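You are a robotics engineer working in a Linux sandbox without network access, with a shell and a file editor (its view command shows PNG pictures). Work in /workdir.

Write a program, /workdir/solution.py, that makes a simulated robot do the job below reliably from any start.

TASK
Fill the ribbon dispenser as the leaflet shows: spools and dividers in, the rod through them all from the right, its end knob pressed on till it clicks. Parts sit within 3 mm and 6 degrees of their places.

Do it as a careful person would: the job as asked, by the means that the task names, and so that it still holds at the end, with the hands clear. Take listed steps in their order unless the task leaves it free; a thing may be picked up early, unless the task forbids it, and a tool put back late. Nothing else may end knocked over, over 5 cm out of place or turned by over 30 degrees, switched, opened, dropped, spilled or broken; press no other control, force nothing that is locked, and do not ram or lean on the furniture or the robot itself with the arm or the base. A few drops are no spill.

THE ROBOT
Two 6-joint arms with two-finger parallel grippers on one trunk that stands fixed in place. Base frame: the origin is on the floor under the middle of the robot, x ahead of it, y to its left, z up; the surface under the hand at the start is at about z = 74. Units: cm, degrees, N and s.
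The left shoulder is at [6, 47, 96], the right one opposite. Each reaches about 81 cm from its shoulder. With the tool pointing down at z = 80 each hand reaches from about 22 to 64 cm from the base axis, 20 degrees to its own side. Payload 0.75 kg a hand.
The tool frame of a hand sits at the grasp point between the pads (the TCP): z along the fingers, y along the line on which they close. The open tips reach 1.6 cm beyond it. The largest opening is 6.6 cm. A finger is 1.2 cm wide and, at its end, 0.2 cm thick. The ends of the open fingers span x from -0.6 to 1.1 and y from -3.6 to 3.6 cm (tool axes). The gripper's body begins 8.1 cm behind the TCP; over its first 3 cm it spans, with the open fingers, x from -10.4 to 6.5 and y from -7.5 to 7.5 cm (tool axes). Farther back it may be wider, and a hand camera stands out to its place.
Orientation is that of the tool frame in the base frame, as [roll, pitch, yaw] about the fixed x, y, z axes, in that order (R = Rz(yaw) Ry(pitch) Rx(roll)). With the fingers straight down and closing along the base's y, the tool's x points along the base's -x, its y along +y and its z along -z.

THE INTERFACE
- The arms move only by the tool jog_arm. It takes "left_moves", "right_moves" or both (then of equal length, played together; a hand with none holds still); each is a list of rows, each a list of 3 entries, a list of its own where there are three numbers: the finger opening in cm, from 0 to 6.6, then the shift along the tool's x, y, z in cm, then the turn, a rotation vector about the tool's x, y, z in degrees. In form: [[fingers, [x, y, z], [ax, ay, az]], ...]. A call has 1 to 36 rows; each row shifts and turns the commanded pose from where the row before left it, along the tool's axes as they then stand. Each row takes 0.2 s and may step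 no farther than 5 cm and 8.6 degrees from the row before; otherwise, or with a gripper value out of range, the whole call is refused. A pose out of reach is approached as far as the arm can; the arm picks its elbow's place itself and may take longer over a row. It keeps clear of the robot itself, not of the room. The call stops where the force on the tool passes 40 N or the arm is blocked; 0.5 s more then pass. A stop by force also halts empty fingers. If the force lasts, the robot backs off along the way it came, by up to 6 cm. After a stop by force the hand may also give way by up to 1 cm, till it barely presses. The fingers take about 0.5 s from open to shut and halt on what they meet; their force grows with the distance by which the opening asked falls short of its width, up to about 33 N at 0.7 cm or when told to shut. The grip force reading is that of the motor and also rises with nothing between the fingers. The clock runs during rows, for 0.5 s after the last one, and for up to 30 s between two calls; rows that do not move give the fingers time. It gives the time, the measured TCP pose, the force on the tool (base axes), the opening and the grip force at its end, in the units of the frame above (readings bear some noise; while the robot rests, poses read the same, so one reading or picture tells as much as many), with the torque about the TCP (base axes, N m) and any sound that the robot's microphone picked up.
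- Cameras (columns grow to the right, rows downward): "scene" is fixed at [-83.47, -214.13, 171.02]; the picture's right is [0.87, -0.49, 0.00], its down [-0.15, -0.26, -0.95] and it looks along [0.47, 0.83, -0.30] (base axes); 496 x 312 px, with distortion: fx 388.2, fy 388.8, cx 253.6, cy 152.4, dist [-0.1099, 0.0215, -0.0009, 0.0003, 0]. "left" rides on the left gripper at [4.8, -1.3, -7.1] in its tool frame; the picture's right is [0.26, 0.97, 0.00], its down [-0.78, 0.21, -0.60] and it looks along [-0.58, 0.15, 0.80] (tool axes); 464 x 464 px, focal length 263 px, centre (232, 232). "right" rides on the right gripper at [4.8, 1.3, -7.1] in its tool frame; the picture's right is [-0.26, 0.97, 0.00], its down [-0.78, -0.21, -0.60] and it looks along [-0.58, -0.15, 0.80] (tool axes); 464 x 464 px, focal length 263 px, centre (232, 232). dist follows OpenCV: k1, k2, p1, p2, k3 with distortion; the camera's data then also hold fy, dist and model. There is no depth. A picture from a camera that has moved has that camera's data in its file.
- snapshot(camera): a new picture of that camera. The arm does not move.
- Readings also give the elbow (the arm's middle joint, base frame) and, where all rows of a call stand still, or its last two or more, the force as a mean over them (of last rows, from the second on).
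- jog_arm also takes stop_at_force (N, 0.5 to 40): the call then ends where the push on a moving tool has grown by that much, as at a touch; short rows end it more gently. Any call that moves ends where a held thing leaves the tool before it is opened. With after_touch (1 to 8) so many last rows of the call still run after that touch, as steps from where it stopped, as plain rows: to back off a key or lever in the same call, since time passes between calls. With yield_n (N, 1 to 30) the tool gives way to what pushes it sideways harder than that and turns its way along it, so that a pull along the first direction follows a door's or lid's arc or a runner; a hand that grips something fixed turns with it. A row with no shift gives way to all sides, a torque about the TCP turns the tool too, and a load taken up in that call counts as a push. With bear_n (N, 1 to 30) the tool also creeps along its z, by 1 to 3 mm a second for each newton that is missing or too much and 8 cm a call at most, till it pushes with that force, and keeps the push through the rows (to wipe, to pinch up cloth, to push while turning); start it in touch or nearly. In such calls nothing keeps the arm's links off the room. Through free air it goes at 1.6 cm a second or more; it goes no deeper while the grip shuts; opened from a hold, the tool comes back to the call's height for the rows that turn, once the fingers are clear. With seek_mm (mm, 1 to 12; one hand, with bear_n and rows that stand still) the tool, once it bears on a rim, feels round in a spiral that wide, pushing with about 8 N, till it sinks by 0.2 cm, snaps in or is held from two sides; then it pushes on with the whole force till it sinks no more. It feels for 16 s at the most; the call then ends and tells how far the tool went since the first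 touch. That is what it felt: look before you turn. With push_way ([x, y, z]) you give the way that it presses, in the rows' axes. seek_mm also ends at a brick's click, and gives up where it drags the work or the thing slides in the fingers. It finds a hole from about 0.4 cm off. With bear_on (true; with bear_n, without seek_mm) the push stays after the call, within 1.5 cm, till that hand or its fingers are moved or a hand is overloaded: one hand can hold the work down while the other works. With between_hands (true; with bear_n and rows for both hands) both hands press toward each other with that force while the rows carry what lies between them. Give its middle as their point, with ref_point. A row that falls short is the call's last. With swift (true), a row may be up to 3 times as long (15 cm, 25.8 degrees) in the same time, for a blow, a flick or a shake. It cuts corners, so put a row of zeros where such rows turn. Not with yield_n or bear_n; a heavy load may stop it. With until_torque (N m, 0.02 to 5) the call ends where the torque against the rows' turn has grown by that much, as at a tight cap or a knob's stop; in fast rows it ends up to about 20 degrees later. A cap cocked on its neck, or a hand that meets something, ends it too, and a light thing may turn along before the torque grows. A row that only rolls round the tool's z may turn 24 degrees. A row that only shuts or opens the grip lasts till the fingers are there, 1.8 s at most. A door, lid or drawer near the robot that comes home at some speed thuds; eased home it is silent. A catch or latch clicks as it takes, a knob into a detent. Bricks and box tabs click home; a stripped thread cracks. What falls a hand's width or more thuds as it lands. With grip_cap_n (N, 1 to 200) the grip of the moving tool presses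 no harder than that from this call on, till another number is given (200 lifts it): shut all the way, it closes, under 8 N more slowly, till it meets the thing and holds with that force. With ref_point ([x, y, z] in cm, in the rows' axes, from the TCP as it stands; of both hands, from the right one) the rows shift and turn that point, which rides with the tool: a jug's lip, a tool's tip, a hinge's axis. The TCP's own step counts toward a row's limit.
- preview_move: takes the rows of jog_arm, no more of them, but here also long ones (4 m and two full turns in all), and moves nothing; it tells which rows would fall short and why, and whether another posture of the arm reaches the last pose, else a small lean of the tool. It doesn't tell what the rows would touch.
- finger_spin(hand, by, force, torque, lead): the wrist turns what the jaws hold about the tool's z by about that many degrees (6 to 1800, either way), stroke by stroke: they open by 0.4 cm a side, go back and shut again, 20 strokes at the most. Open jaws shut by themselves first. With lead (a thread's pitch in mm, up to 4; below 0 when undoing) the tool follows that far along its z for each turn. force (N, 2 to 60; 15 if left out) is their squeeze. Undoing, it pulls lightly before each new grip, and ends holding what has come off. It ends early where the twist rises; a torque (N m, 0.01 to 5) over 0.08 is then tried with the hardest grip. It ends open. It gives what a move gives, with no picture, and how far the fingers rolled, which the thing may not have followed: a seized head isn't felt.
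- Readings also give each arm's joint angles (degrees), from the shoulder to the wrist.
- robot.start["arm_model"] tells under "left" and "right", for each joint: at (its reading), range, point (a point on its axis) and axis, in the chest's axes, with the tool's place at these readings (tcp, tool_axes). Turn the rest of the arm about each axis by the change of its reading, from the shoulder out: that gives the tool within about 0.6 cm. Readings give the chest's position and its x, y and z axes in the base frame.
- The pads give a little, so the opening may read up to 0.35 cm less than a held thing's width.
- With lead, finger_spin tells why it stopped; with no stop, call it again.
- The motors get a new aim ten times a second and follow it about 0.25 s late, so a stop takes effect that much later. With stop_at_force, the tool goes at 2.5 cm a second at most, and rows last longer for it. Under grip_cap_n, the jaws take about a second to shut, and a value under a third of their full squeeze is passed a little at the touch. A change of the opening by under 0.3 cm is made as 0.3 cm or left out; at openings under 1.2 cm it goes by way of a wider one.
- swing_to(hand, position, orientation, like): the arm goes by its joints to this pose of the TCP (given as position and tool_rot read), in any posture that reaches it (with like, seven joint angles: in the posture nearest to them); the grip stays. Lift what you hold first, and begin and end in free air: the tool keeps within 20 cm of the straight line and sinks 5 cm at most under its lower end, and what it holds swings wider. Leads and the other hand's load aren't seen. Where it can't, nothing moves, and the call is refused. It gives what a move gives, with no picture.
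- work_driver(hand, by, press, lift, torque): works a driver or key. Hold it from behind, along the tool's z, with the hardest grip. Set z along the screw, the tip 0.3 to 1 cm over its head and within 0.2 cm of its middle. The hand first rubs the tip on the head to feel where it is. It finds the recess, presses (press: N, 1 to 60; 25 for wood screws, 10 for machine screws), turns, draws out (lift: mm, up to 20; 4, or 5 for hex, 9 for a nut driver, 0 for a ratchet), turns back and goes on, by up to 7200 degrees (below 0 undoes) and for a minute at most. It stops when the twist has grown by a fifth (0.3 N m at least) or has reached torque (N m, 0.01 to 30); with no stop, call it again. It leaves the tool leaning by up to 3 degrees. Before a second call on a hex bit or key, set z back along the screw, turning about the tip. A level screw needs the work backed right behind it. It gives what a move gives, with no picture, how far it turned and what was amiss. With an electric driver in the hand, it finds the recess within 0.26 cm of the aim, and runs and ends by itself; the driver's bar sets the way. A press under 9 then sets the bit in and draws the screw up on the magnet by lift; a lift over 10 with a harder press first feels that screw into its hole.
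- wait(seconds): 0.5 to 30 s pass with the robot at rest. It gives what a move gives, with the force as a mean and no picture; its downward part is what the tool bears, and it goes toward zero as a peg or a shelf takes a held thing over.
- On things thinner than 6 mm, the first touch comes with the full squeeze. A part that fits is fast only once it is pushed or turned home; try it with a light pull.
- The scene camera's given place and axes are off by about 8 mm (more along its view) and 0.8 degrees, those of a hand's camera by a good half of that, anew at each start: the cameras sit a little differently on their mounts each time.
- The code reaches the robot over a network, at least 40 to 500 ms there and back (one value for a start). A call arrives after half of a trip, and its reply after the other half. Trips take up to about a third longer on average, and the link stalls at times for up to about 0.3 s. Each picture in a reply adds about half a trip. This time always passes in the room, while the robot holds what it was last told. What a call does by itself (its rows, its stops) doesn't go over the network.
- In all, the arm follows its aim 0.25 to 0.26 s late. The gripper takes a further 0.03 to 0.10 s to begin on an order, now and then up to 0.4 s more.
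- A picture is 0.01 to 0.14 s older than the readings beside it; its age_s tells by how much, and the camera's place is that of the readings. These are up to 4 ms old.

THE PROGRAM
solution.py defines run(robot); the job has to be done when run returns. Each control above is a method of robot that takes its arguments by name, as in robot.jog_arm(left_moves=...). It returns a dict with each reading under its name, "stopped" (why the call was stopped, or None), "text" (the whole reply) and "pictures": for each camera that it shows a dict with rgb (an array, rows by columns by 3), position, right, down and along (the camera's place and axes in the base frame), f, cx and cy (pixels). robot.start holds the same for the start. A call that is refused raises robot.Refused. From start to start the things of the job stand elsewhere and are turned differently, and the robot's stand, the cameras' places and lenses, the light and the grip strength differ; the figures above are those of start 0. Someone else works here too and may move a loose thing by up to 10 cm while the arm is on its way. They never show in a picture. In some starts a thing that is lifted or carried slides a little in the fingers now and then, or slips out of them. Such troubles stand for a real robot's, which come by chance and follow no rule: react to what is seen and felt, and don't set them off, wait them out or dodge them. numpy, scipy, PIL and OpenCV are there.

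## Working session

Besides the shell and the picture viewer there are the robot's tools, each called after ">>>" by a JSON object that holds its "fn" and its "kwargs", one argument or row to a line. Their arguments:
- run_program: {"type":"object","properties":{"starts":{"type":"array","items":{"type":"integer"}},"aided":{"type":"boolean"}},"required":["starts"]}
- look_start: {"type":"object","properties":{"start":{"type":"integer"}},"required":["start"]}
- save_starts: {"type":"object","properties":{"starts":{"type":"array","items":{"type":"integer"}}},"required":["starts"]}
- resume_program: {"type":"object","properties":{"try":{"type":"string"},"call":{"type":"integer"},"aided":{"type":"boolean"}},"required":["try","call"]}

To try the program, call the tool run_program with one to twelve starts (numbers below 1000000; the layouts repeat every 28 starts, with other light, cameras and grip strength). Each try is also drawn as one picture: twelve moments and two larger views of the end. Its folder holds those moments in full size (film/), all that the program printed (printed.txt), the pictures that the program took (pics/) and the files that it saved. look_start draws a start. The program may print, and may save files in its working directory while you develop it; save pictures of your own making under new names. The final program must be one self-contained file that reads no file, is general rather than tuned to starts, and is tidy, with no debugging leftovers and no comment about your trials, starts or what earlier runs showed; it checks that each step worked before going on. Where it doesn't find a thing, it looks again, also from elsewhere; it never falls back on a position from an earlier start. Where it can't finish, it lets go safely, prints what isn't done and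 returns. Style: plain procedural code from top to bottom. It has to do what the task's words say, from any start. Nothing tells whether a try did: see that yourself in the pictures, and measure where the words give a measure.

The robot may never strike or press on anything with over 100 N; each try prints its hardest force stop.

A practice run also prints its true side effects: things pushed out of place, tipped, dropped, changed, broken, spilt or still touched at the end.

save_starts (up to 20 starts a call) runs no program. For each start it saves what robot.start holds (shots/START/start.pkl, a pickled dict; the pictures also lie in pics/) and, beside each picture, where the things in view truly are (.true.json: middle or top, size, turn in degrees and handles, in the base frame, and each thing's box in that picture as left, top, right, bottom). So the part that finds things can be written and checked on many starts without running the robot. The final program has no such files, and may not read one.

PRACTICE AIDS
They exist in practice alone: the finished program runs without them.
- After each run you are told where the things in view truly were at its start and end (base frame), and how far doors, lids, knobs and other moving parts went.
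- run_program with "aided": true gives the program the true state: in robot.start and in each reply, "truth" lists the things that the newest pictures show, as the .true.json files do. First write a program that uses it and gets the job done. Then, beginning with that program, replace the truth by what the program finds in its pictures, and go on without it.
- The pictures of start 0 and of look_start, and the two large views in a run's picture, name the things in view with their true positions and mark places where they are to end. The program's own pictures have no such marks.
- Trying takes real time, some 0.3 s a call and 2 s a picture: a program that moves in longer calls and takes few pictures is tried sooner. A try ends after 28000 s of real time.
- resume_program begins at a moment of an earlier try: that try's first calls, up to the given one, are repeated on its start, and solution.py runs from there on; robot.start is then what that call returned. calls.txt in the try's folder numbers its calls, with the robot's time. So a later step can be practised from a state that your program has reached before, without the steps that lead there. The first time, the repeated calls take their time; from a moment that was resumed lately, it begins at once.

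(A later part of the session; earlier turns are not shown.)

```bash
cd /workdir && cat src/c_fit.py src/d_arm.py
```

```text
# ---------------------------------------------------------------- fitting models to pictures

def make_view(picture):
    """A picture without lens distortion, with its colour features; the camera's pose comes later."""
    rgb = np.asarray(picture["rgb"]).astype(np.float32)
    focal = np.array([picture["f"], picture.get("fy", picture["f"])], float)
    centre = np.array([picture["cx"], picture["cy"]], float) - 0.5
    if picture.get("dist") is not None:
        lens = np.array([[focal[0], 0, centre[0]], [0, focal[1], centre[1]], [0, 0, 1]])
        rgb = cv2.undistort(rgb, lens, np.array(picture["dist"], float))
    logs = np.log(cv2.GaussianBlur(rgb, (0, 0), 0.6) + 10)
    features = np.dstack([np.log(np.exp(logs).mean(2)), logs[..., 0] - logs[..., 1], logs[..., 2] - logs[..., 1]])
    return Record(rgb=rgb, features=features, focal=focal, centre=centre, pose=np.eye(4),
                  size=np.array(rgb.shape[1::-1]), free=np.ones(rgb.shape[:2], np.uint8),
                  white=np.array([np.percentile(features[..., 0], 97), 0.02, -0.11]), likeness={})


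def project(view, points):
    local = apply(inverse(view.pose), points)
    return local[..., :2] / np.maximum(local[..., 2:], 0.1) * view.focal + view.centre, local[..., 2]


def rays_through(view, pixels):
    flat = (np.asarray(pixels, float) - view.centre) / view.focal
    return unit(np.c_[flat, np.ones(len(flat))]) @ view.pose[:3, :3].T


def on_level(view, pixels, z):
    """Where the rays through these pixels meet a level plane."""
    rays = rays_through(view, pixels)
    return view.pose[:3, 3] + rays * ((z - view.pose[2, 3]) / np.minimum(rays[:, 2], -1e-3))[:, None]


def sample(image, pixels):
    """The image at these pixels, between pixels too; zero outside it."""
    grid = pixels.reshape(-1, pixels.shape[-2], 2).astype(np.float32)
    values = cv2.remap(image, grid[..., 0], grid[..., 1], cv2.INTER_LINEAR)
    return values.reshape(pixels.shape[:-1] + image.shape[2:])


def hide(view, corners, margin):
    """Leave the outline of a convex solid out of all fits in this picture."""
    pixels, depth = project(view, corners)
    if (depth > 0.3).sum() >= 3:
        outline = cv2.convexHull(pixels[depth > 0.3].clip(-5000, 5000).round().astype(np.int32))
        cv2.fillConvexPoly(view.free, outline, 0)
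        cv2.polylines(view.free, [outline], True, 0, 2 * margin + 1)


def cast(things, origin, rays):
    """Distance, number, material and normal of the first solid on each ray; -1 where there is none."""
    distance = np.full(len(rays), np.inf)
    solid, material = np.full((2, len(rays)), -1)
    normal = np.zeros((len(rays), 3))
    first = 0
    for thing in things:
        shape, axes = thing.shape, thing.pose[:3, :3]
        start, ways = apply(inverse(thing.pose), origin), rays @ axes
        ahead = ways @ (shape.middles - start).T
        ray, part = np.nonzero(length(shape.middles - start) ** 2 - ahead ** 2 < shape.radii ** 2)
        slope = np.einsum("nfk,nk->nf", shape.planes[part, :, :3], ways[ray])
        reach = -(shape.planes @ np.r_[start, 1])[part] / np.where(np.abs(slope) < 1e-9, 1e-9, slope)
        enter = np.where(slope < 0, reach, -np.inf)
        face, enter = enter.argmax(1), enter.max(1)
        hit = (enter > 0) & (enter < np.where(slope >= 0, reach, np.inf).min(1)) & (enter < distance[ray])
        order = np.flatnonzero(hit)[np.argsort(-enter[hit])]
        ray, part = ray[order], part[order]
        distance[ray], solid[ray], material[ray] = enter[order], first + part, shape.materials[part]
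        normal[ray] = shape.planes[part, face[order], :3] @ axes.T
        first += len(shape.radii)
    return distance, solid, material, normal


def visible_edges(view, movers, others):
    """The edge points of the movers that the view should show, and the colour step across each."""
    eye = view.pose[:3, 3]
    firsts = np.cumsum([0] + [len(thing.shape.radii) for thing in movers])
    points = np.vstack([apply(thing.pose, thing.shape.points) for thing in movers])
    runs = np.vstack([thing.shape.runs @ thing.pose[:3, :3].T for thing in movers])
    sides = np.vstack([thing.shape.sides @ thing.pose[:3, :3].T for thing in movers])
    owners = np.concatenate([thing.shape.owners + first for thing, first in zip(movers, firsts)])
    facing = np.einsum("nsk,nk->ns", sides, eye - points) > 0
    smooth = (sides[:, 0] * sides[:, 1]).sum(1) > 0.85
    pixels, depth = project(view, points)
    keep = np.where(smooth, facing.sum(1) == 1, facing.any(1)) & (depth > 1)
    keep &= ((pixels > 3) & (pixels < view.size - 4)).all(1)
    keep &= sample(view.free, pixels.clip(0, view.size)) > 0
    keep = np.flatnonzero(keep)
    keep = keep[np.sort(np.unique(pixels[keep] // 2 @ [1, 1000], return_index=True)[1])]
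    points, pixels, owners = points[keep], pixels[keep], owners[keep]
    along = unit(project(view, points + 0.01 * runs[keep])[0] - pixels)
    across = along[:, ::-1] * [-1, 1]
    rays = rays_through(view, np.vstack([pixels, pixels - 1.2 * across, pixels + 1.2 * across]))
    distance, solid, material, normal = (
        found.reshape(3, len(points), *found.shape[1:]) for found in cast(movers + others, eye, rays))
    keep = (distance[0] > length(points - eye) - 0.05) & (solid[1:] == owners).any(0)
    alike = material[1] == material[2]
    crease = alike & ((normal[1] * normal[2]).sum(1) > 0.85)
    keep &= ~(crease & np.isclose(distance[1], distance[2], atol=1))
    looks = LOOKS[np.where(material < 0, MATERIALS.index("table"), material)]
    looks[..., 0] -= 0.45 * (1 - normal[..., 2].clip(0, 1)) * (material >= 0)
    step = looks[2] - looks[1]
    vague = (material[1:] == MATERIALS.index("hole")).any(0)
    vague |= (np.abs(step[:, 0]) < 0.35) & (length(step[:, 1:]) < 0.12)
    step[:, 0] = np.where(np.abs(step[:, 0]) < 0.35, 0, 0.35 * step[:, 0])
    return Record(points=points[keep], pixels=pixels[keep], across=across[keep], vague=vague[keep],
                  step=unit(step[keep]), outline=(material[1:] < 0).any(0)[keep],
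                  weight=np.where(vague | alike, 0.35, 1.0)[keep])


def edge_score(edges, change):
    """How well changes of the features across the edges agree with the expected ones, 0 to 1."""
    change = change * np.float32([0.35, 1, 1])
    agreed = (change * edges.step[:, None]).sum(-1)
    agreed = agreed * np.clip(1.6 * agreed / (length(change) + 1e-6), 0, 1)
    agreed = np.where(edges.vague[:, None], np.abs(change[..., 0]), agreed)
    return agreed / (agreed + 0.05)


def match_edges(view, edges, reach):
    """The offset of the best picture edge within reach of each model edge, and its weight."""
    offsets = np.arange(-reach - 1.5, reach + 1.6, 0.5)
    grid = edges.pixels[:, None] + offsets[:, None] * edges.across[:, None]
    features, rgb = sample(view.features, grid), sample(view.rgb, grid)
    slope = length(rgb[:, 2:] - rgb[:, :-2])
    before, middle, after = slope[:, 1:-3], slope[:, 2:-2], slope[:, 3:-1]
    offsets, grid = offsets[3:-3], grid[:, 3:-3]
    score = edge_score(edges, features[:, 6:] - features[:, :-6]) * middle / (middle + 6)
    score *= (middle >= after) & (middle > before) & (sample(view.free, grid) > 0)
    score *= ((grid > 2) & (grid < view.size - 3)).all(-1)
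    best = np.arange(len(score)), (score * np.exp(-0.5 * (offsets / reach) ** 2)).argmax(1)
    bend = np.minimum(before[best] - 2 * middle[best] + after[best], -1e-6)
    return offsets[best[1]] + 0.25 * (before[best] - after[best]) / bend, score[best] * (score[best] > 0.1)


def pixel_motion(view, points, pivot):
    """How the pixels of points move with a small step of the pivot that carries them."""
    local = apply(inverse(view.pose), points)
    lens = np.zeros((len(points), 2, 3))
    lens[:, 0, 0] = lens[:, 1, 1] = 1
    lens[:, :, 2] = -local[:, :2] / local[:, 2:]
    shift = lens * view.focal[:, None] / local[:, 2, None, None] @ view.pose[:3, :3].T @ pivot[:3, :3]
    return np.concatenate([shift, np.cross(apply(inverse(pivot), points)[:, None], shift)], axis=2)


def carried(things, motion):
    return [make_thing(thing.name, thing.shape, motion @ thing.pose) for thing in things]


def coarse_steps(sights, pivot, covariance):
    """A few promising steps of the pivot within its uncertainty, by a narrowing random search."""
    random = np.random.default_rng(0)
    root = np.linalg.cholesky(covariance + 1e-12 * np.eye(6))
    tracks = []
    for view, movers, others in sights:
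        edges = visible_edges(view, movers, others)
        chance = edges.weight * random.random(len(edges.weight)) ** 0.5
        some = np.argsort(-chance)[:260]
        if len(some) >= 8:
            edges = Record(**{name: values[some] for name, values in vars(edges).items()})
            tracks.append((view, edges, pixel_motion(view, edges.points, pivot) @ root))
    if not tracks:
        return [np.zeros(6)]
    flow = np.vstack([track[2].reshape(-1, 6) for track in tracks])
    strength, ways = np.linalg.eigh(2 * flow.T @ flow / len(flow))
    strength = np.sqrt(strength.clip(1e-6))
    if strength.max() < 1.2:
        return [np.zeros(6)]
    kept, width = np.zeros((1, 6)), 1.2 * strength.max()
    while True:
        blur = np.clip(width / 5, 1, 4)
        tries = kept[np.arange(500) % len(kept)]
        tries = np.r_[kept, tries + random.normal(size=(500, 6)) * np.minimum(width / strength, 1.1) @ ways.T]
        total = -0.3 * (tries ** 2).sum(1)
        for view, edges, motion in tracks:
            soft = cv2.GaussianBlur(view.features, (0, 0), blur * 0.7)
            grid = edges.pixels[:, None] + np.einsum("npk,tk->ntp", motion, tries)
            gap = blur * edges.across[:, None]
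            score = edge_score(edges, sample(soft, grid + gap) - sample(soft, grid - gap))
            inside = (sample(view.free, grid + gap) > 0) & (sample(view.free, grid - gap) > 0)
            total += edges.weight @ np.where(inside, score, 0.15)
        width *= 0.5
        kept = []
        for good in tries[np.argsort(-total)[:60]]:
            if len(kept) < 6 and all(length((good - other) @ ways * strength) > max(width, 2) for other in kept):
                kept.append(good)
        kept = np.array(kept)
        if width < 1:
            return list(kept[:3] @ root.T)


def refine(sights, pivot, covariance, step, reaches):
    """Move the pivot's things onto the picture edges near them."""
    prior = np.linalg.inv(covariance + 1e-12 * np.eye(6))
    fit = Record(step=step, information=np.zeros((6, 6)), support=0.0, share=0.0)
    for reach in reaches:
        moved = pivot @ step_pose(fit.step)
        rows = []
        for view, movers, others in sights:
            edges = visible_edges(view, carried(movers, moved @ inverse(pivot)), others)
            if len(edges.points) >= 4:
                slopes = np.einsum("np,npk->nk", edges.across, pixel_motion(view, edges.points, moved))
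                rows.append((slopes, *match_edges(view, edges, reach), edges.weight))
        if not rows:
            break
        slopes, offsets, scores, weights = (np.concatenate(column) for column in zip(*rows))
        change = np.zeros(6)
        for scale in (reach, reach / 2, reach / 3, reach / 4, reach / 4):
            misses = offsets - slopes @ change
            trust = 0.5 * scores * weights / (1 + (misses / scale) ** 2) ** 2
            fit.information = slopes.T @ (slopes * trust[:, None])
            change = np.linalg.solve(fit.information + prior, slopes.T @ (trust * offsets) - prior @ fit.step)
        fit.step = step_between(pivot, moved @ step_pose(change))
        fit.support = weights @ (np.minimum(2 * scores, 1) * np.exp(-0.5 * (misses / 0.7) ** 2))
        fit.share = fit.support / weights.sum()
    fit.merit = fit.support * fit.share - 0.5 * fit.step @ prior @ fit.step
    return fit


def align(sights, pivot, covariance):
    """The step of the pivot that best lays its things on the pictures.

    Each sight is (view, things that move with the pivot, things that only hide them).
    """
    fits = [refine(sights, pivot, covariance, step, (4, 3)) for step in coarse_steps(sights, pivot, covariance)]
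    return refine(sights, pivot, covariance, max(fits, key=lambda fit: fit.merit).step, (3, 2, 2))


# ---------------------------------------------------------------- searching pictures

def likeness(view, material):
    """For each pixel, from -1 to 1, how much it looks like a material; zero where it is hidden."""
    if material not in view.likeness:
        light, tint = view.features[..., 0] - view.white[0], view.features[..., 1:] - view.white[1:]
        strength, wanted = length(tint), np.array(COLOURS[material])
        if material == "hole":
            like = 0 * light
        elif material == "white":
            like = np.minimum((light + 0.4) / 0.2, (0.16 - strength) / 0.08)
        else:
            aside = np.arccos(np.clip(unit(tint) @ unit(wanted[1:]), -1, 1)) / DEG
            like = np.minimum((22 - aside) / 8, (strength / length(wanted[1:]) - 0.45) / 0.15)
            like = np.minimum(like, (wanted[0] + 0.5 - light) / 0.1 if material == "knob" else (light + 1.9) / 0.2)
        view.likeness[material] = (like.clip(-1, 1) * view.free).astype(np.float32)
    return view.likeness[material]


def patches(view, material, least=8):
    """The middles of the patches of a material in the picture, largest first."""
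    mask = cv2.morphologyEx(np.uint8(likeness(view, material) > 0), cv2.MORPH_CLOSE, np.ones((5, 5)))
    _, _, sizes, middles = cv2.connectedComponentsWithStats(mask)
    areas = sizes[1:, cv2.CC_STAT_AREA]
    return middles[1:][np.argsort(-areas)[:(areas >= least).sum()]]


def cover(view, thing, shifts, cell, others):
    """For each shift of a thing, the area on which the picture agrees with it, less that on which it does not."""
    eye, corners = view.pose[:3, 3], apply(thing.pose, thing.shape.corners)
    middle = (corners.min(0) + corners.max(0)) / 2
    right = unit(np.cross(middle - eye, view.pose[:3, 1]))
    span = np.arange(-1.2, 1.2, cell / length(corners - middle).max()) * length(corners - middle).max()
    grid = np.array(list(product(span, span))) @ [right, unit(np.cross(middle - eye, right))]
    rays = unit(middle + grid - eye)
    distance, solid, material, _ = cast([thing] + others, eye, rays)
    total = np.zeros(len(shifts))
    for kind in set(material[(solid >= 0) & (solid < len(thing.shape.radii))]):
        mine = (material == kind) & (solid < len(thing.shape.radii))
        pixels = project(view, eye + rays[mine] * distance[mine, None] + shifts[:, None])[0]
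        agree = sample(likeness(view, MATERIALS[kind]), pixels.clip(-9, 9999)).sum(1)
        total += agree * (0.3 if MATERIALS[kind] == "white" else 1)
    return total * cell ** 2


def search(views, shape, poses, reach, cell, others=()):
    """Each pose, shifted on its level to where the thing fits best, with its score; the best come first."""
    span = np.arange(-reach, reach + 0.01, cell)
    shifts = np.array(list(product(span, span, [0])))
    found = []
    for where in poses:
        total = sum(cover(view, make_thing("", shape, where), shifts, cell, list(others)) for view in views)
        found.append((total.max(), shifted(where, shifts[total.argmax()])))
    return sorted(found, key=lambda hit: -hit[0])
# ---------------------------------------------------------------- moving the arms

UPPER_ARM, FOREARM, HAND, ELBOW_BEND = 30.6, 30.0, 19.98, 11.22
JOINTS_FROM = np.array([-150, -80, 27, -125, 15, -165])
JOINTS_TO = np.array([150, 66, 160, 125, 118, 165])
FRICTION = np.array([0.3, 0.6, 0.42, 0.15, 0.1, 0.2])   # degrees by which moving joints trail
WIDE_OPEN = 6.6


def make_arm(robot, side):
    """An arm. Its joints count like those of the left one; base and offsets turn readings into true poses."""
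    start = robot.start
    arm = Record(
        side=side, sign=1 if side == "left" else -1,
        shoulder=np.add(start["arm_model"][side]["point"][1], start["chest position"]),
        base=pose(), offsets=np.zeros(6), doubt=np.zeros((12, 12)), opening=WIDE_OPEN, held=None, hold=None,
        calibrated=False,
        lag=np.c_[np.zeros(6), FRICTION], lag_doubt=np.tile(np.diag([0.5, 0.1]) ** 2, (6, 1, 1)))
    take_reading(arm, start)
    arm.command = forward(arm, arm.joints)
    arm.mount = arm.told_mount = inverse(arm.command) @ camera_pose(start["pictures"][side])
    return arm


def camera_pose(picture):
    axes = np.c_[picture["right"], picture["down"], picture["along"]]
    return pose(picture["position"], Rotation.from_matrix(axes).as_matrix())


def links(arm, joints):
    """The poses of forearm (at the elbow) and tool in the robot's frame."""
    plane = turn(Z, -joints[0])
    elbow = arm.shoulder + UPPER_ARM * (plane @ turn(Y, joints[1] + ELBOW_BEND))[:, 2]
    forearm = plane @ turn(Y, joints[1] + joints[2]) @ turn(Z, -joints[3])
    axes = forearm @ turn(Y, joints[4]) @ turn(Z, -joints[5])
    return pose(elbow, forearm), pose(elbow + FOREARM * forearm[:, 2] + HAND * axes[:, 2], axes)


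def forward(arm, joints):
    return links(arm, joints)[1]


def backward(arm, tool):
    """The joints, elbow up, for a pose in the robot's frame; the arm is straight if that is too far."""
    wrist = tool[:3, 3] - HAND * tool[:3, 2] - arm.shoulder
    far = length(wrist)
    swing, lean = -np.arctan2(wrist[1], wrist[0]) / DEG, np.arctan2(length(wrist[:2]), wrist[2]) / DEG
    bend = (UPPER_ARM ** 2 - FOREARM ** 2) * np.array([1, -1])
    upper, fore = np.arccos(np.clip((far ** 2 + bend) / (2 * far * np.array([UPPER_ARM, FOREARM])), -1, 1)) / DEG
    axes = (turn(Z, -swing) @ turn(Y, lean + fore)).T @ tool[:3, :3]
    wrist_joints = (-np.arctan2(axes[1, 2], axes[0, 2]), np.arccos(np.clip(axes[2, 2], -1, 1)),
                    -np.arctan2(axes[2, 1], -axes[2, 0]))
    return np.r_[swing, lean - upper - ELBOW_BEND, upper + fore + ELBOW_BEND, np.array(wrist_joints) / DEG]


def slopes_of(arm, joints):
    """The tool's step for one degree of each joint."""
    tool = forward(arm, joints)
    return np.array([step_between(tool, forward(arm, joints + 0.01 * one)) / 0.01 for one in np.eye(6)]).T


def tool_pose(arm, joints=None):
    """The true pose of the tool in the board's frame."""
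    return arm.base @ forward(arm, (arm.joints if joints is None else joints) + arm.offsets)


def joints_for(arm, tool):
    return backward(arm, inverse(arm.base) @ tool) - arm.offsets


def reserve(joints):
    """By how many degrees these joints stay inside the ranges where the arm works well."""
    return min((joints - JOINTS_FROM).min(), (JOINTS_TO - joints).min())


def take_reading(arm, reply):
    """Joints that agree with both the joint readings and the finer reading of the tool."""
    side = arm.side
    joints = np.delete(reply[side + "_joint angles"], 2) * [arm.sign, 1, 1, arm.sign, 1, arm.sign]
    axes = Rotation.from_euler("xyz", reply[side + "_tool_rot"], degrees=True).as_matrix()
    weights = np.repeat([5, 1 / DEG], 3)
    slopes = slopes_of(arm, joints) * weights[:, None]
    miss = step_between(forward(arm, joints), pose(reply[side + "_position"], axes)) * weights
    arm.joints = joints + np.linalg.solve(slopes.T @ slopes + np.eye(6), slopes.T @ miss)
    arm.width, arm.force = reply[side + "_gripper_width"], np.array(reply[side + "_force"])
    carry_along(arm)


def carry_along(arm):
    if arm.held is not None:
        arm.held.pose = tool_pose(arm) @ arm.hold


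def send(job, aims, **options):
    """Play rows of commanded joints, given by side; returns the reply."""
    rows = {}
    for side, joints in aims.items():
        arm, rows[side + "_moves"] = job.arms[side], []
        for aim in joints:
            command = arm.command if aim is None else forward(arm, aim)
            step = step_between(arm.command, command).round(9)
            rows[side + "_moves"].append([arm.opening, step[:3].tolist(), (step[3:] / DEG).tolist()])
            arm.command = command
    reply = job.robot.jog_arm(**rows, **options)
    for arm in job.arms.values():
        take_reading(arm, reply)
    for side in aims:
        if "measured one" in (reply["stopped"] or ""):
            job.arms[side].command = forward(job.arms[side], job.arms[side].joints)
    for arm in job.arms.values():
        check_hold(arm)
    return reply


def check_hold(arm):
    """Raise Dropped if the fingers have closed on nothing."""
    if arm.held is not None and arm.width < 0.3 * arm.held_width:
        thing, arm.held = arm.held, None
        thing.lost = True
        raise Dropped(f"the {thing.name} slipped out of the {arm.side} hand")


def learn_lag(arm, miss, way, moved):
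    """Kalman step for the sag and the friction of each joint."""
    arm.lag_doubt[:, 0, 0] += 0.03 ** 2 + (0.012 * moved) ** 2
    slopes = np.c_[np.ones(6), -way]
    shared = np.einsum("jab,jb->ja", arm.lag_doubt, slopes)
    gain = shared / ((shared * slopes).sum(1) + (0.15 / np.maximum(np.abs(way), 0.1)) ** 2)[:, None]
    arm.lag += gain * miss[:, None]
    arm.lag[:, 1] = arm.lag[:, 1].clip(0.03, 1.5)
    arm.lag_doubt -= gain[:, :, None] * shared[:, None]


def follow(job, arm, path, rests=0, touching=False, **options):
    """Follow rows of joints, leading each joint by its friction; returns why it stopped, or None."""
    for first in range(0, len(path), 33):
        rows, start = np.array(path[first:first + 33]), tool_pose(arm)[:3, 3]
        padded = np.r_[[arm.joints] * 3, rows, rows[-1:]]
        ways = ((padded[4:] - padded[:-4]) / 0.15).clip(-1, 1)
        aims = rows - arm.lag[:, 0] + arm.lag[:, 1] * ways
        aimed = backward(arm, arm.command)
        lead_in = joint_path(arm, aimed, aims[0], ease=False)[:-1][:2]
        stopped = send(job, {arm.side: [*lead_in, *aims] + [None] * rests}, **options)["stopped"]
        miss = arm.joints - rows[-1]
        if stopped or np.abs(miss).max() > 4 and not touching:
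            line = [a + (b - a) * part for a, b in zip([aimed, *aims], aims) for part in np.linspace(0, 1, 9)]
            places = np.array([forward(arm, aim)[:3, 3] for aim in line])
            nearest = line[length(places - forward(arm, arm.joints)[:3, 3]).argmin()]
            arm.command = forward(arm, nearest if stopped else arm.joints - arm.lag[:, 0])
            arm.lag_doubt[:, 0, 0] += 0.3 ** 2
            return stopped or "the arm fell short"
        if not touching:
            learn_lag(arm, miss, ways[-1], length(tool_pose(arm)[:3, 3] - start))
    return None


def eased(count):
    """Parts of a way of so many full rows, with a gentle start and end."""
    speeds = np.minimum(np.minimum(np.arange(1, count + 4), np.arange(count + 3, 0, -1) ** 1.4 * 0.6), 3)
    return np.cumsum(speeds) / speeds.sum()


def joint_path(arm, start, end, ease=True):
    """Rows on the straight way between two sets of joints."""
    tools = [forward(arm, start + (end - start) * part) for part in np.linspace(0, 1, 7)]
    steps = np.array([step_between(*pair) for pair in zip(tools, tools[1:])])
    rows = 6 * max(length(steps[:, :3]).max() / 3.4, length(steps[:, 3:]).max() / DEG / 6)
    count = max(1, int(np.ceil(rows)))
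    parts = eased(count) if ease else np.arange(1, count + 1) / count
    return [start + (end - start) * part for part in parts]


def line_path(arm, start, goal, pace):
    """Rows on the straight way of the tool, at about this many cm a row."""
    step = step_between(start, goal)
    rows = max(length(step[:3]) / pace, length(step[3:]) / DEG / 4)
    parts = eased(int(np.ceil(rows))) if rows > 2 else (0.6, 1)
    path = [joints_for(arm, blend(start, goal, part)) for part in parts]
    if min(map(reserve, path)) < -7:
        raise Trouble(f"the {arm.side} arm cannot reach that far")
    return path


def slide(job, arm, goal, pace=1.0, **options):
    """Move the tool straight to a pose; returns why it stopped, or None."""
    return follow(job, arm, line_path(arm, tool_pose(arm), goal, pace), **options)


def miss_at(arm, goal, point):
    """How far a point of the tool is from where it is at the goal, and the tool's turn from there."""
    tool = tool_pose(arm)
    return apply(tool, point) - apply(goal, point), length(step_between(goal, tool)[3:]) / DEG


def settle(job, arm, goal, within=0.12, point=TIP, tries=6):
    """Correct the tool till a point of it is so near its place along each axis; tells if it got there."""
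    for attempt in range(tries + 1):
        shift, angle = miss_at(arm, goal, point)
        if (np.abs(shift) < within).all() and angle < 0.8:
            return True
        if attempt == tries or slide(job, arm, goal, 0.5):
            return False


def set_fingers(job, arm, opening):
    arm.opening = opening
    send(job, {arm.side: [None, None]})


# ---------------------------------------------------------------- keeping clear

@lru_cache(maxsize=None)
def forearm_shape():
    return make_shape([(box(-4, 4, -4, 4, -4, FOREARM), "finger")], 0.6)


def arm_things(arm, joints, opening):
    forearm, tool = links(arm, joints + arm.offsets)
    return [make_thing("hand", hand_shape(arm.sign, round(opening, 1)), arm.base @ tool),
            make_thing("forearm", forearm_shape(), arm.base @ forearm)]


def other_arm(job, arm):
    return job.arms["right" if arm.side == "left" else "left"]


def besides(job, *names):
    """The things whose places are known, except the named ones."""
    return [thing for name, thing in job.things.items() if name not in names and not thing.lost]


def obstacles(job, arm, but=()):
    """All that this arm must keep clear of, except the named things."""
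    other = other_arm(job, arm)
    things = [thing for thing in besides(job, *but) if thing is not arm.held]
    return things + job.room + arm_things(other, other.joints, other.width)


def clearance(moving, things, least=-9.0, most=3.0):
    """The least gap between moving things and others; the search ends once it is under least."""
    for first, second in product(moving, things):
        most = gap(first, second, most)
        if most < least:
            break
    return most


def load_at(arm, joints):
    """The arm and what it holds."""
    moving = arm_things(arm, joints, arm.width)
    return moving + ([make_thing("load", arm.held.shape, moving[0].pose @ arm.hold)] if arm.held else [])


def is_free(arm, path, things, margin):
    """Whether a path keeps the margin, or at least what its ends have."""
    ends = [clearance(load_at(arm, joints), things, most=margin) for joints in (path[0], path[-1])]
    places = np.array([forward(arm, joints)[:3, 3] for joints in path])
    needs = np.minimum(ends[0] + 0.25 * length(places - places[0]), ends[1] + 0.25 * length(places - places[-1]))
    return all(clearance(load_at(arm, joints), things, need, margin) >= need
               for joints, need in zip(path, np.minimum(needs, margin) - 0.1))


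def raised(arm, joints, height):
    """Joints that hold the tool so much higher, nearer the shoulder where the reach is short."""
    tool = tool_pose(arm, joints)
    inward = unit((apply(arm.base, arm.shoulder) - tool[:3, 3]) * [1, 1, 0])
    choices = [joints_for(arm, shifted(tool, height * (Z + part * inward))) for part in (0, 0.3, 0.7, -0.3)]
    return next((choice for choice in choices if reserve(choice) > -3), joints)


def route(job, arm, end):
    """Rows to these joints that keep clear of everything, or None."""
    things, start = obstacles(job, arm), arm.joints
    rest = np.array([0, -5, 100, 0, 80, 0.0])
    detours = [[]] + [[raised(arm, start, up), raised(arm, end, down)]
                      for up, down in ((0, 5), (5, 0), (5, 5), (10, 10), (17, 17))]
    detours += [[raised(arm, start, up), rest, raised(arm, end, up)] for up in (6, 14)]
    for margin, detour in product((1.8, 0.9), detours):
        stops = [start, *detour, end]
        legs = [leg for leg in zip(stops, stops[1:]) if leg[0] is not leg[1] and np.ptp(leg, axis=0).max() > 0.01]
        path = [start] + [joints for leg in legs for joints in joint_path(arm, *leg)]
        if is_free(arm, path, things, margin):
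            return path[1:]
    return None


def travel(job, arm, goal):
    """Take the tool through free air to a pose."""
    end = joints_for(arm, goal)
    if reserve(end) < -3:
        raise Trouble(f"the {arm.side} arm cannot reach that far")
    for _ in range(3):
        path = route(job, arm, end)
        if path is None:
            raise Trouble(f"the {arm.side} arm has no free way")
        stopped = follow(job, arm, path, rests=1)
        if not stopped:
            return
    raise Trouble(f"the {arm.side} arm was stopped: {stopped}")
```

```bash
cd /workdir && cat src/e_see.py src/f_hand.py src/g_start.py
```

```text
# ---------------------------------------------------------------- seeing

def take_view(job, arm):
    """A new picture of a hand's camera, placed as the arm's model has it, with the hands left out."""
    picture = job.robot.snapshot(camera=arm.side)["pictures"][arm.side]
    arm.joints = backward(arm, camera_pose(picture) @ inverse(arm.told_mount))
    carry_along(arm)
    view, other = make_view(picture), other_arm(job, arm)
    view.pose = tool_pose(arm) @ arm.mount
    for corners in hand_corners(arm.sign, arm.width)[:4]:
        hide(view, apply(tool_pose(arm), corners), 3)
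    for corners in hand_corners(other.sign, other.width):
        hide(view, apply(tool_pose(other), corners), 3)
    return view


def calibrate_camera(job, arm):
    """Find how the camera sits on its hand from the fingers in its pictures."""
    sights = []
    for opening in (2.6, WIDE_OPEN):
        set_fingers(job, arm, opening)
        view = make_view(job.robot.snapshot(camera=arm.side)["pictures"][arm.side])
        view.pose = arm.told_mount
        sights.append((view, [make_thing("fingers", finger_shape(arm.width), pose())], []))
    fit = align(sights, arm.told_mount, spread(0.4, 0.4))
    if fit.share < 0.5:
        return False
    arm.mount = arm.told_mount @ inverse(step_pose(fit.step))
    return True


def look(job, arm):
    """A picture located against board and holder; a Kalman step learns the arm's errors from it."""
    view, tool = take_view(job, arm), tool_pose(arm)
    back = tool[:3, :3].T
    slopes = np.c_[np.block([[back, back @ np.cross(np.eye(3), tool[:3, 3]).T], [0 * back, back]]),
                   slopes_of(arm, arm.joints + arm.offsets)]
    arm.doubt += np.diag(np.r_[[0.01] * 3, [0] * 3, [0.02] * 6] ** 2)
    prior = slopes @ arm.doubt @ slopes.T + spread(0.05, 0.15)
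    kit = [job.things["board"], job.things["holder"]]
    fit = align([(view, kit, besides(job, "board", "holder"))], tool, prior)
    view.located = fit.share > 0.45 and fit.support > 50
    if view.located:
        gain = arm.doubt @ slopes.T @ np.linalg.inv(prior)
        change = gain @ step_between(step_pose(fit.step), pose())
        arm.base, arm.offsets = step_pose(change[:6]) @ arm.base, arm.offsets + change[6:]
        arm.doubt -= gain @ (prior - np.linalg.inv(np.linalg.inv(prior) + fit.information)) @ gain.T
        view.pose = tool @ inverse(step_pose(fit.step)) @ arm.mount
        carry_along(arm)
    measure_light(job, view)
    return view


def measure_light(job, view):
    """Take brightness and tint of white from those of the board."""
    spots = np.array(list(product(np.arange(-12, 13, 2), np.arange(-35, 36, 2), [0])))
    pixels, depth = project(view, spots)
    pixels = pixels[(depth > 1) & (sample(view.free, pixels.clip(-9, 9999)) > 0)]
    if len(pixels) > 20:
        view.white = np.median(sample(view.features, pixels), axis=0) - COLOURS["board"]


def fit_thing(job, thing, views, doubt, pivot=None):
    """Fit a thing to pictures without changing it; the doubt is about the pivot's axes."""
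    pivot = thing.pose if pivot is None else pivot
    fit = align([(view, [thing], besides(job, thing.name)) for view in views], pivot, doubt)
    fit.pose = pivot @ step_pose(fit.step) @ inverse(pivot) @ thing.pose
    return fit


def locate(job, thing, views, doubt, pivot=None):
    """Bring a thing's pose up to date; tells if it was seen near where it was thought to be."""
    fit = fit_thing(job, thing, views, doubt, pivot)
    if fit.share < 0.6:
        wide = fit_thing(job, thing, views, 9 * doubt, pivot)
        fit = wide if wide.merit > 1.2 * fit.merit else fit
    seen = fit.share > 0.42 and fit.support > 15
    if seen:
        thing.pose = fit.pose
    return seen


def middle_of(thing):
    return apply(thing.pose, (thing.shape.corners.min(0) + thing.shape.corners.max(0)) / 2)


def locate_held(job, arm, views, slack=1.0):
    """Find how a thing lies in the fingers."""
    doubt = spread(np.array([0.25, 0.06, 0.25]) * slack, np.array([1.2, 4, 1.2]) * slack)
    seen = locate(job, arm.held, views, doubt, tool_pose(arm) @ pose(TIP))
    arm.hold = inverse(tool_pose(arm)) @ arm.held.pose
    return seen


def relocate(job, thing, views):
    """Locate a thing again, be it at rest or in a hand."""
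    for arm in job.arms.values():
        if arm.held is thing:
            return locate_held(job, arm, views)
    angle = min(4, 18 / np.ptp(thing.shape.corners, axis=0).max())
    doubt = spread((0.25, 0.25, 0.06 if views[-1].located else 0.2), (angle / 2, angle / 2, angle))
    return locate(job, thing, views, doubt, pose(middle_of(thing)))


def locate_holder(job, views):
    """The holder has a little play between its stops."""
    holder = job.things["holder"]
    if locate(job, holder, views, spread((0.06, 0.06, 1e-3), (1e-3, 1e-3, 0.3))):
        holder.pose = pose(holder.pose[:3, 3] * [1, 1, 0], turn(Z, yaw_of(holder.pose)))


def yaw_of(frame):
    return np.arctan2(frame[1, 0], frame[0, 0]) / DEG


def aimed(arm, target, yaw, tilt, distance):
    """A pose whose camera has the target at this distance, in the part of the picture below the fingers."""
    axes = turn(Z, yaw) @ turn(Y, 180 - tilt)
    sight = unit(np.array([-0.33, 0.09 * arm.sign, 0.94]))
    return pose(target - axes @ (arm.mount[:3, 3] + distance * sight), axes)


def go_near(job, arm, goal):
    shift, angle = miss_at(arm, goal, TIP)
    if length(shift) > 1.5 or angle > 5:
        travel(job, arm, goal)


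def find_holder(view, shape):
    """The holder's rough pose from the teal in a picture, or None."""
    spots = [spot for spot in on_level(view, patches(view, "teal", 150)[:6], 2) if length(spot[:2]) < 62]
    poses = [pose(spot * [1, 1, 0], turn(Z, yaw)) for spot in spots[:3] for yaw in range(-18, 19, 6)]
    found = search([view], shape, poses, 6, 0.6)
    return found[0][1] if found and found[0][0] > 35 else None


def page_contrast(view, rim, inward):
    """How much a rim, given in any number of places, looks like that of a white page."""
    inside, outside = (project(view, rim + way * inward)[0].clip(-9, 9999) for way in (0.5, -0.9))
    step = sample(view.features, inside)[..., 0] - sample(view.features, outside)[..., 0]
    like = np.minimum(sample(likeness(view, "white"), inside) + 0.7, (step - 0.07) / 0.12).clip(-1, 1)
    return (like * sample(view.free, inside) * sample(view.free, outside)).sum(1)


def find_leaflet(job, views):
    """Locate the leaflet behind the board by the rim of its page; tells if it was seen."""
    up = unit(np.array([13.2, 0, 26.6]))
    rim = [(y * Y + 0.3 * Z, up) for y in np.arange(-20, 21, 1.6)]
    rim += [(side * 21 * Y + 0.3 * Z + high * up, -side * Y) for side in (1, -1) for high in np.arange(1, 20, 1.6)]
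    rim, inward = np.swapaxes(rim, 0, 1)
    best = 0, None
    for x in np.arange(12, 44, 0.5):
        places = np.array([(x, y, TABLE_Z) for y in np.arange(-30, 30, 0.5)])
        for axes in (turn(Z, yaw) for yaw in range(-24, 25, 2)):
            scores = sum(page_contrast(view, places[:, None] + rim @ axes.T, inward @ axes.T) for view in views)
            best = max(best, (scores.max(), pose(places[scores.argmax()], axes)), key=lambda hit: hit[0])
    if best[0] < 14:
        return False
    job.things["leaflet"] = make_thing("leaflet", leaflet_shape(), best[1])
    locate(job, job.things["leaflet"], views, spread((0.3, 0.3, 0.03), (0.05, 0.3, 0.8)))
    return True


def ground_at(place):
    return 0.0 if abs(place[0]) < 13 and abs(place[1]) < 36 else TABLE_Z


def spool_poses(view, pixel):
    """Ways in which a spool could stand or lie at this pixel."""
    poses = []
    for height, axes in [(SPOOL_HALF, turn(X, 90))] + [(SPOOL_RADIUS, turn(Z, yaw)) for yaw in range(0, 180, 15)]:
        middle = on_level(view, [pixel], height)[0]
        for ground in {ground_at(middle + 2 * way) for way in (X, -X, Y, -Y)}:
            poses.append(pose(on_level(view, [pixel], ground + height)[0], axes))
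    return poses


def find_spool(job, spool, view):
    """Search a picture for a spool; tells if it was found."""
    others, fits = besides(job, spool.name), []
    pixels = patches(view, spool.name)[:12]
    spots = on_level(view, pixels, 2.5)
    in_front = cast(others, view.pose[:3, 3], rays_through(view, pixels))[0] > length(spots - view.pose[:3, 3]) - 4
    for pixel in pixels[in_front & (np.abs(spots[:, :2]) < 58).all(1)][:3]:
        for score, where in search([view], spool.shape, spool_poses(view, pixel), 2.4, 0.3, others)[:3]:
            if score > 1:
                guess = make_thing(spool.name, spool.shape, where)
                fits.append(fit_thing(job, guess, [view], spread((0.35, 0.35, 0.2), (2, 2, 7)), pose(where[:3, 3])))
    best = max(fits, key=lambda fit: fit.merit, default=None)
    if best is None or best.share < 0.42 or best.support < 15:
        return False
    spool.pose, spool.lost = best.pose, False
    return True


def viewpoints(job, arm, target, yaw, tilt, distance, avoid=()):
    """Free poses within reach that look at a target, the nearest to the wish first."""
    things = obstacles(job, arm) + list(avoid)
    changes = product(range(-45, 46, 15), range(-30, 31, 10), range(0, 21, 3))
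    for around, over, farther in sorted(changes, key=lambda change: length(np.divide(change, (15, 10, 3)))):
        goal = aimed(arm, target, yaw + around, tilt + over, distance + farther)
        joints = joints_for(arm, goal)
        if reserve(joints) > 3 and clearance(load_at(arm, joints), things, 4, 4) >= 4:
            yield goal


def watch(job, arm, *wish, avoid=()):
    """Take a hand to where its camera sees a target."""
    goal = next(viewpoints(job, arm, *wish, avoid=avoid), None)
    if goal is None:
        raise Trouble(f"the {arm.side} hand finds no place to look from")
    go_near(job, arm, goal)
# ---------------------------------------------------------------- handling things

def leaning(tilt, yaw=0):
    """The direction that points so many degrees ahead of straight down."""
    return turn(Z, yaw) @ turn(Y, -tilt) @ -Z


def pinch(tip, approach, closing):
    """The tool's pose with its fingertips at a place."""
    axes = np.c_[np.cross(closing, approach), closing, approach]
    return pose(tip - axes @ TIP, axes)


def backed(tool, distance):
    return tool @ pose(-distance * Z)


def holding(arm, where):
    """The tool's pose that has its load at this pose."""
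    return where @ inverse(arm.hold)


def must(stopped, what):
    if stopped:
        raise Trouble(f"{what} was stopped: {stopped}")


def shut_on(job, arm, thing, width):
    """Close on a thing of this width; the fingers centre it and square its nearest axis."""
    opening = arm.opening
    set_fingers(job, arm, 0.0)
    if not width - 0.42 < arm.width < width + 0.3:
        set_fingers(job, arm, opening)
        raise Trouble(f"the {arm.side} hand missed the {thing.name}")
    arm.held, arm.held_width, arm.hold = thing, arm.width, inverse(tool_pose(arm)) @ thing.pose
    axis = arm.hold[:3, 1]
    wanted = np.sign(axis[1]) * Y if abs(axis[1]) > 0.7 else unit(axis * [1, 0, 1])
    square = Rotation.from_rotvec(np.cross(axis, wanted)).as_matrix()
    arm.hold = pose(TIP) @ pose(axes=square) @ pose(-TIP) @ arm.hold
    arm.hold[1, 3] = 0
    carry_along(arm)


def take(job, arm, thing, tool, opening, width):
    """Approach a grip on a thing by the camera, and close on it."""
    grip = inverse(thing.pose) @ tool
    set_fingers(job, arm, opening)
    travel(job, arm, backed(tool, 5.5))
    for distance in (2.4, 0):
        seen = relocate(job, thing, [look(job, arm)])
        moved = step_between(tool, thing.pose @ grip)
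        if not seen or length(moved[:3]) > 1.2 or length(moved[3:]) > 12 * DEG:
            thing.lost = not seen
            must(slide(job, arm, backed(tool, 5.5)), "the retreat")
            raise Trouble(f"the {thing.name} is not where it was")
        must(slide(job, arm, backed(thing.pose @ grip, distance)), "the approach")
        settle(job, arm, backed(thing.pose @ grip, distance), 0.16 + 0.05 * distance, tries=4)
    shut_on(job, arm, thing, width)


def lift(job, arm, height):
    must(slide(job, arm, shifted(tool_pose(arm), height * Z)), "the lift")


def let_go(job, arm, opening, back=5.0):
    """Open the fingers and draw them back."""
    arm.held = None
    set_fingers(job, arm, opening)
    must(slide(job, arm, backed(tool_pose(arm), back), 1.5), "the retreat")


def bring(job, arm, where, pace=1.0, **options):
    """Move the load straight to a pose; returns why it stopped, or None."""
    return slide(job, arm, holding(arm, where), pace, **options)


def steady(job, arm, where, within, point=(0, 0, 0), tries=6):
    """Correct till a point of the load is so near its place; tells if it got there."""
    return settle(job, arm, holding(arm, where), within, apply(arm.hold, point), tries)


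def seat_of(job, y, z, x=0.0):
    return job.things["holder"].pose @ pose((x, y, z))


def in_holder(job, thing):
    return inverse(job.things["holder"].pose) @ thing.pose


def look_with_both(job, arm, slack=1.0):
    """Locate the holder and an arm's load with both cameras."""
    views = [look(job, other_arm(job, arm)), look(job, arm)]
    locate_holder(job, views)
    if not locate_held(job, arm, views, slack):
        set_fingers(job, arm, arm.opening)
        raise Trouble(f"the {arm.held.name} is not to be seen in the fingers")
# ---------------------------------------------------------------- finding the kit

def make_job(robot):
    """Until the holder is found, the board's frame lies under the robot's origin."""
    arms = {side: make_arm(robot, side) for side in ("left", "right")}
    job = Record(robot=robot, arms=arms, things={}, room=[], done=[], **arms)
    for arm in arms.values():
        arm.base = pose((0, 0, TABLE_Z - SURFACE_Z))
    furnish(job, [box(18, 90, -70, 70, -9, 9)])
    return job


def furnish(job, blocks):
    """The robot's own deck and the given blocks are the fixed obstacles."""
    deck = apply(job.left.base, box(-20, 18.5, -55, 55, 60, 84.5))
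    job.room = [make_thing("room", make_shape([(corners, "table")], 2), pose()) for corners in [deck, *blocks]]


def find_kit(job):
    """Find the holder and make it the origin; the fixtures stand at known places beside it."""
    holder = make_thing("holder", holder_shape(), pose())
    travel(job, job.right, pinch((34, -22, 24), -Z, Y))
    for x, y in ((34, 15), (30, 5), (38, 28), (28, 40), (46, 18)):
        travel(job, job.left, pinch((x, y, 24), -Z, Y))
        for arm in job.arms.values():
            arm.calibrated = arm.calibrated or calibrate_camera(job, arm)
        where = find_holder(take_view(job, job.left), holder.shape)
        if where is None:
            continue
        start = job.left.base
        job.things = {"holder": holder, "board": make_thing("board", board_shape(), pose())}
        job.left.base, job.left.doubt = inverse(where) @ start, first_doubt(1.5, 3)
        if look(job, job.left).located:
            break
        job.things, job.left.base = {}, start
    else:
        raise Trouble("the holder is not to be seen")
    job.right.base, job.right.doubt = job.left.base, first_doubt(1.2, 1.5)
    furnish(job, [box(-24, 58, -70, 57, -9, TABLE_Z), box(58, 70, -70, 57, 0, 70), box(-24, 58, 57, 70, 0, 70)])
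    for number, (x, y) in enumerate(RACK):
        job.things[f"divider {number + 1}"] = make_thing(f"divider {number + 1}", divider_shape(), pose((x, y, 0)))
    job.things["rod"] = make_thing("rod", rod_shape(), pose(ROD_REST))
    job.things["knob"] = make_thing("knob", knob_shape(), pose(KNOB_REST))
    for colour in BAYS:
        job.things[colour] = make_thing(colour, spool_shape(colour), pose((*SEARCH_SPOTS[0], 2.5)), lost=True)


def dividers(job):
    return [thing for name, thing in job.things.items() if name.startswith("divider")]


def first_doubt(shift, yaw):
    """Covariance of an arm's base and of its joints' offsets before it has seen the kit."""
    return np.diag(np.r_[shift, shift, 0.5, 0.2 * DEG, 0.2 * DEG, yaw * DEG, 0.5, 0.4, 0.6, 2, 2, 1] ** 2)


def survey(job):
    """Locate both arms, then the leaflet and the spools, which stand in the arms' way."""
    views = []
    for arm, y in ((job.right, -19), (job.left, 11)):
        for x, z in ((-6, 22), (-10, 26), (-3, 19)):
            go_near(job, arm, pinch((x, y, z), -Z, Y))
            view = look(job, arm)
            if view.located:
                break
        else:
            raise Trouble(f"the {arm.side} camera does not see the kit")
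        views.append(view)
    for y in (28, 18, 36):
        travel(job, job.left, pinch((-5, y, 24), -Z, Y))
        views.append(look(job, job.left))
        if "leaflet" not in job.things:
            find_leaflet(job, views)
        for colour, view in product(BAYS, views[:0:-1]):
            if job.things[colour].lost:
                find_spool(job, job.things[colour], view)
        if "leaflet" in job.things and not any(thing.lost for thing in job.things.values()):
            break
    for divider in dividers(job):
        locate(job, divider, views[:2], spread((0.2, 0.05, 0.02), (1, 0.2, 1)))
```

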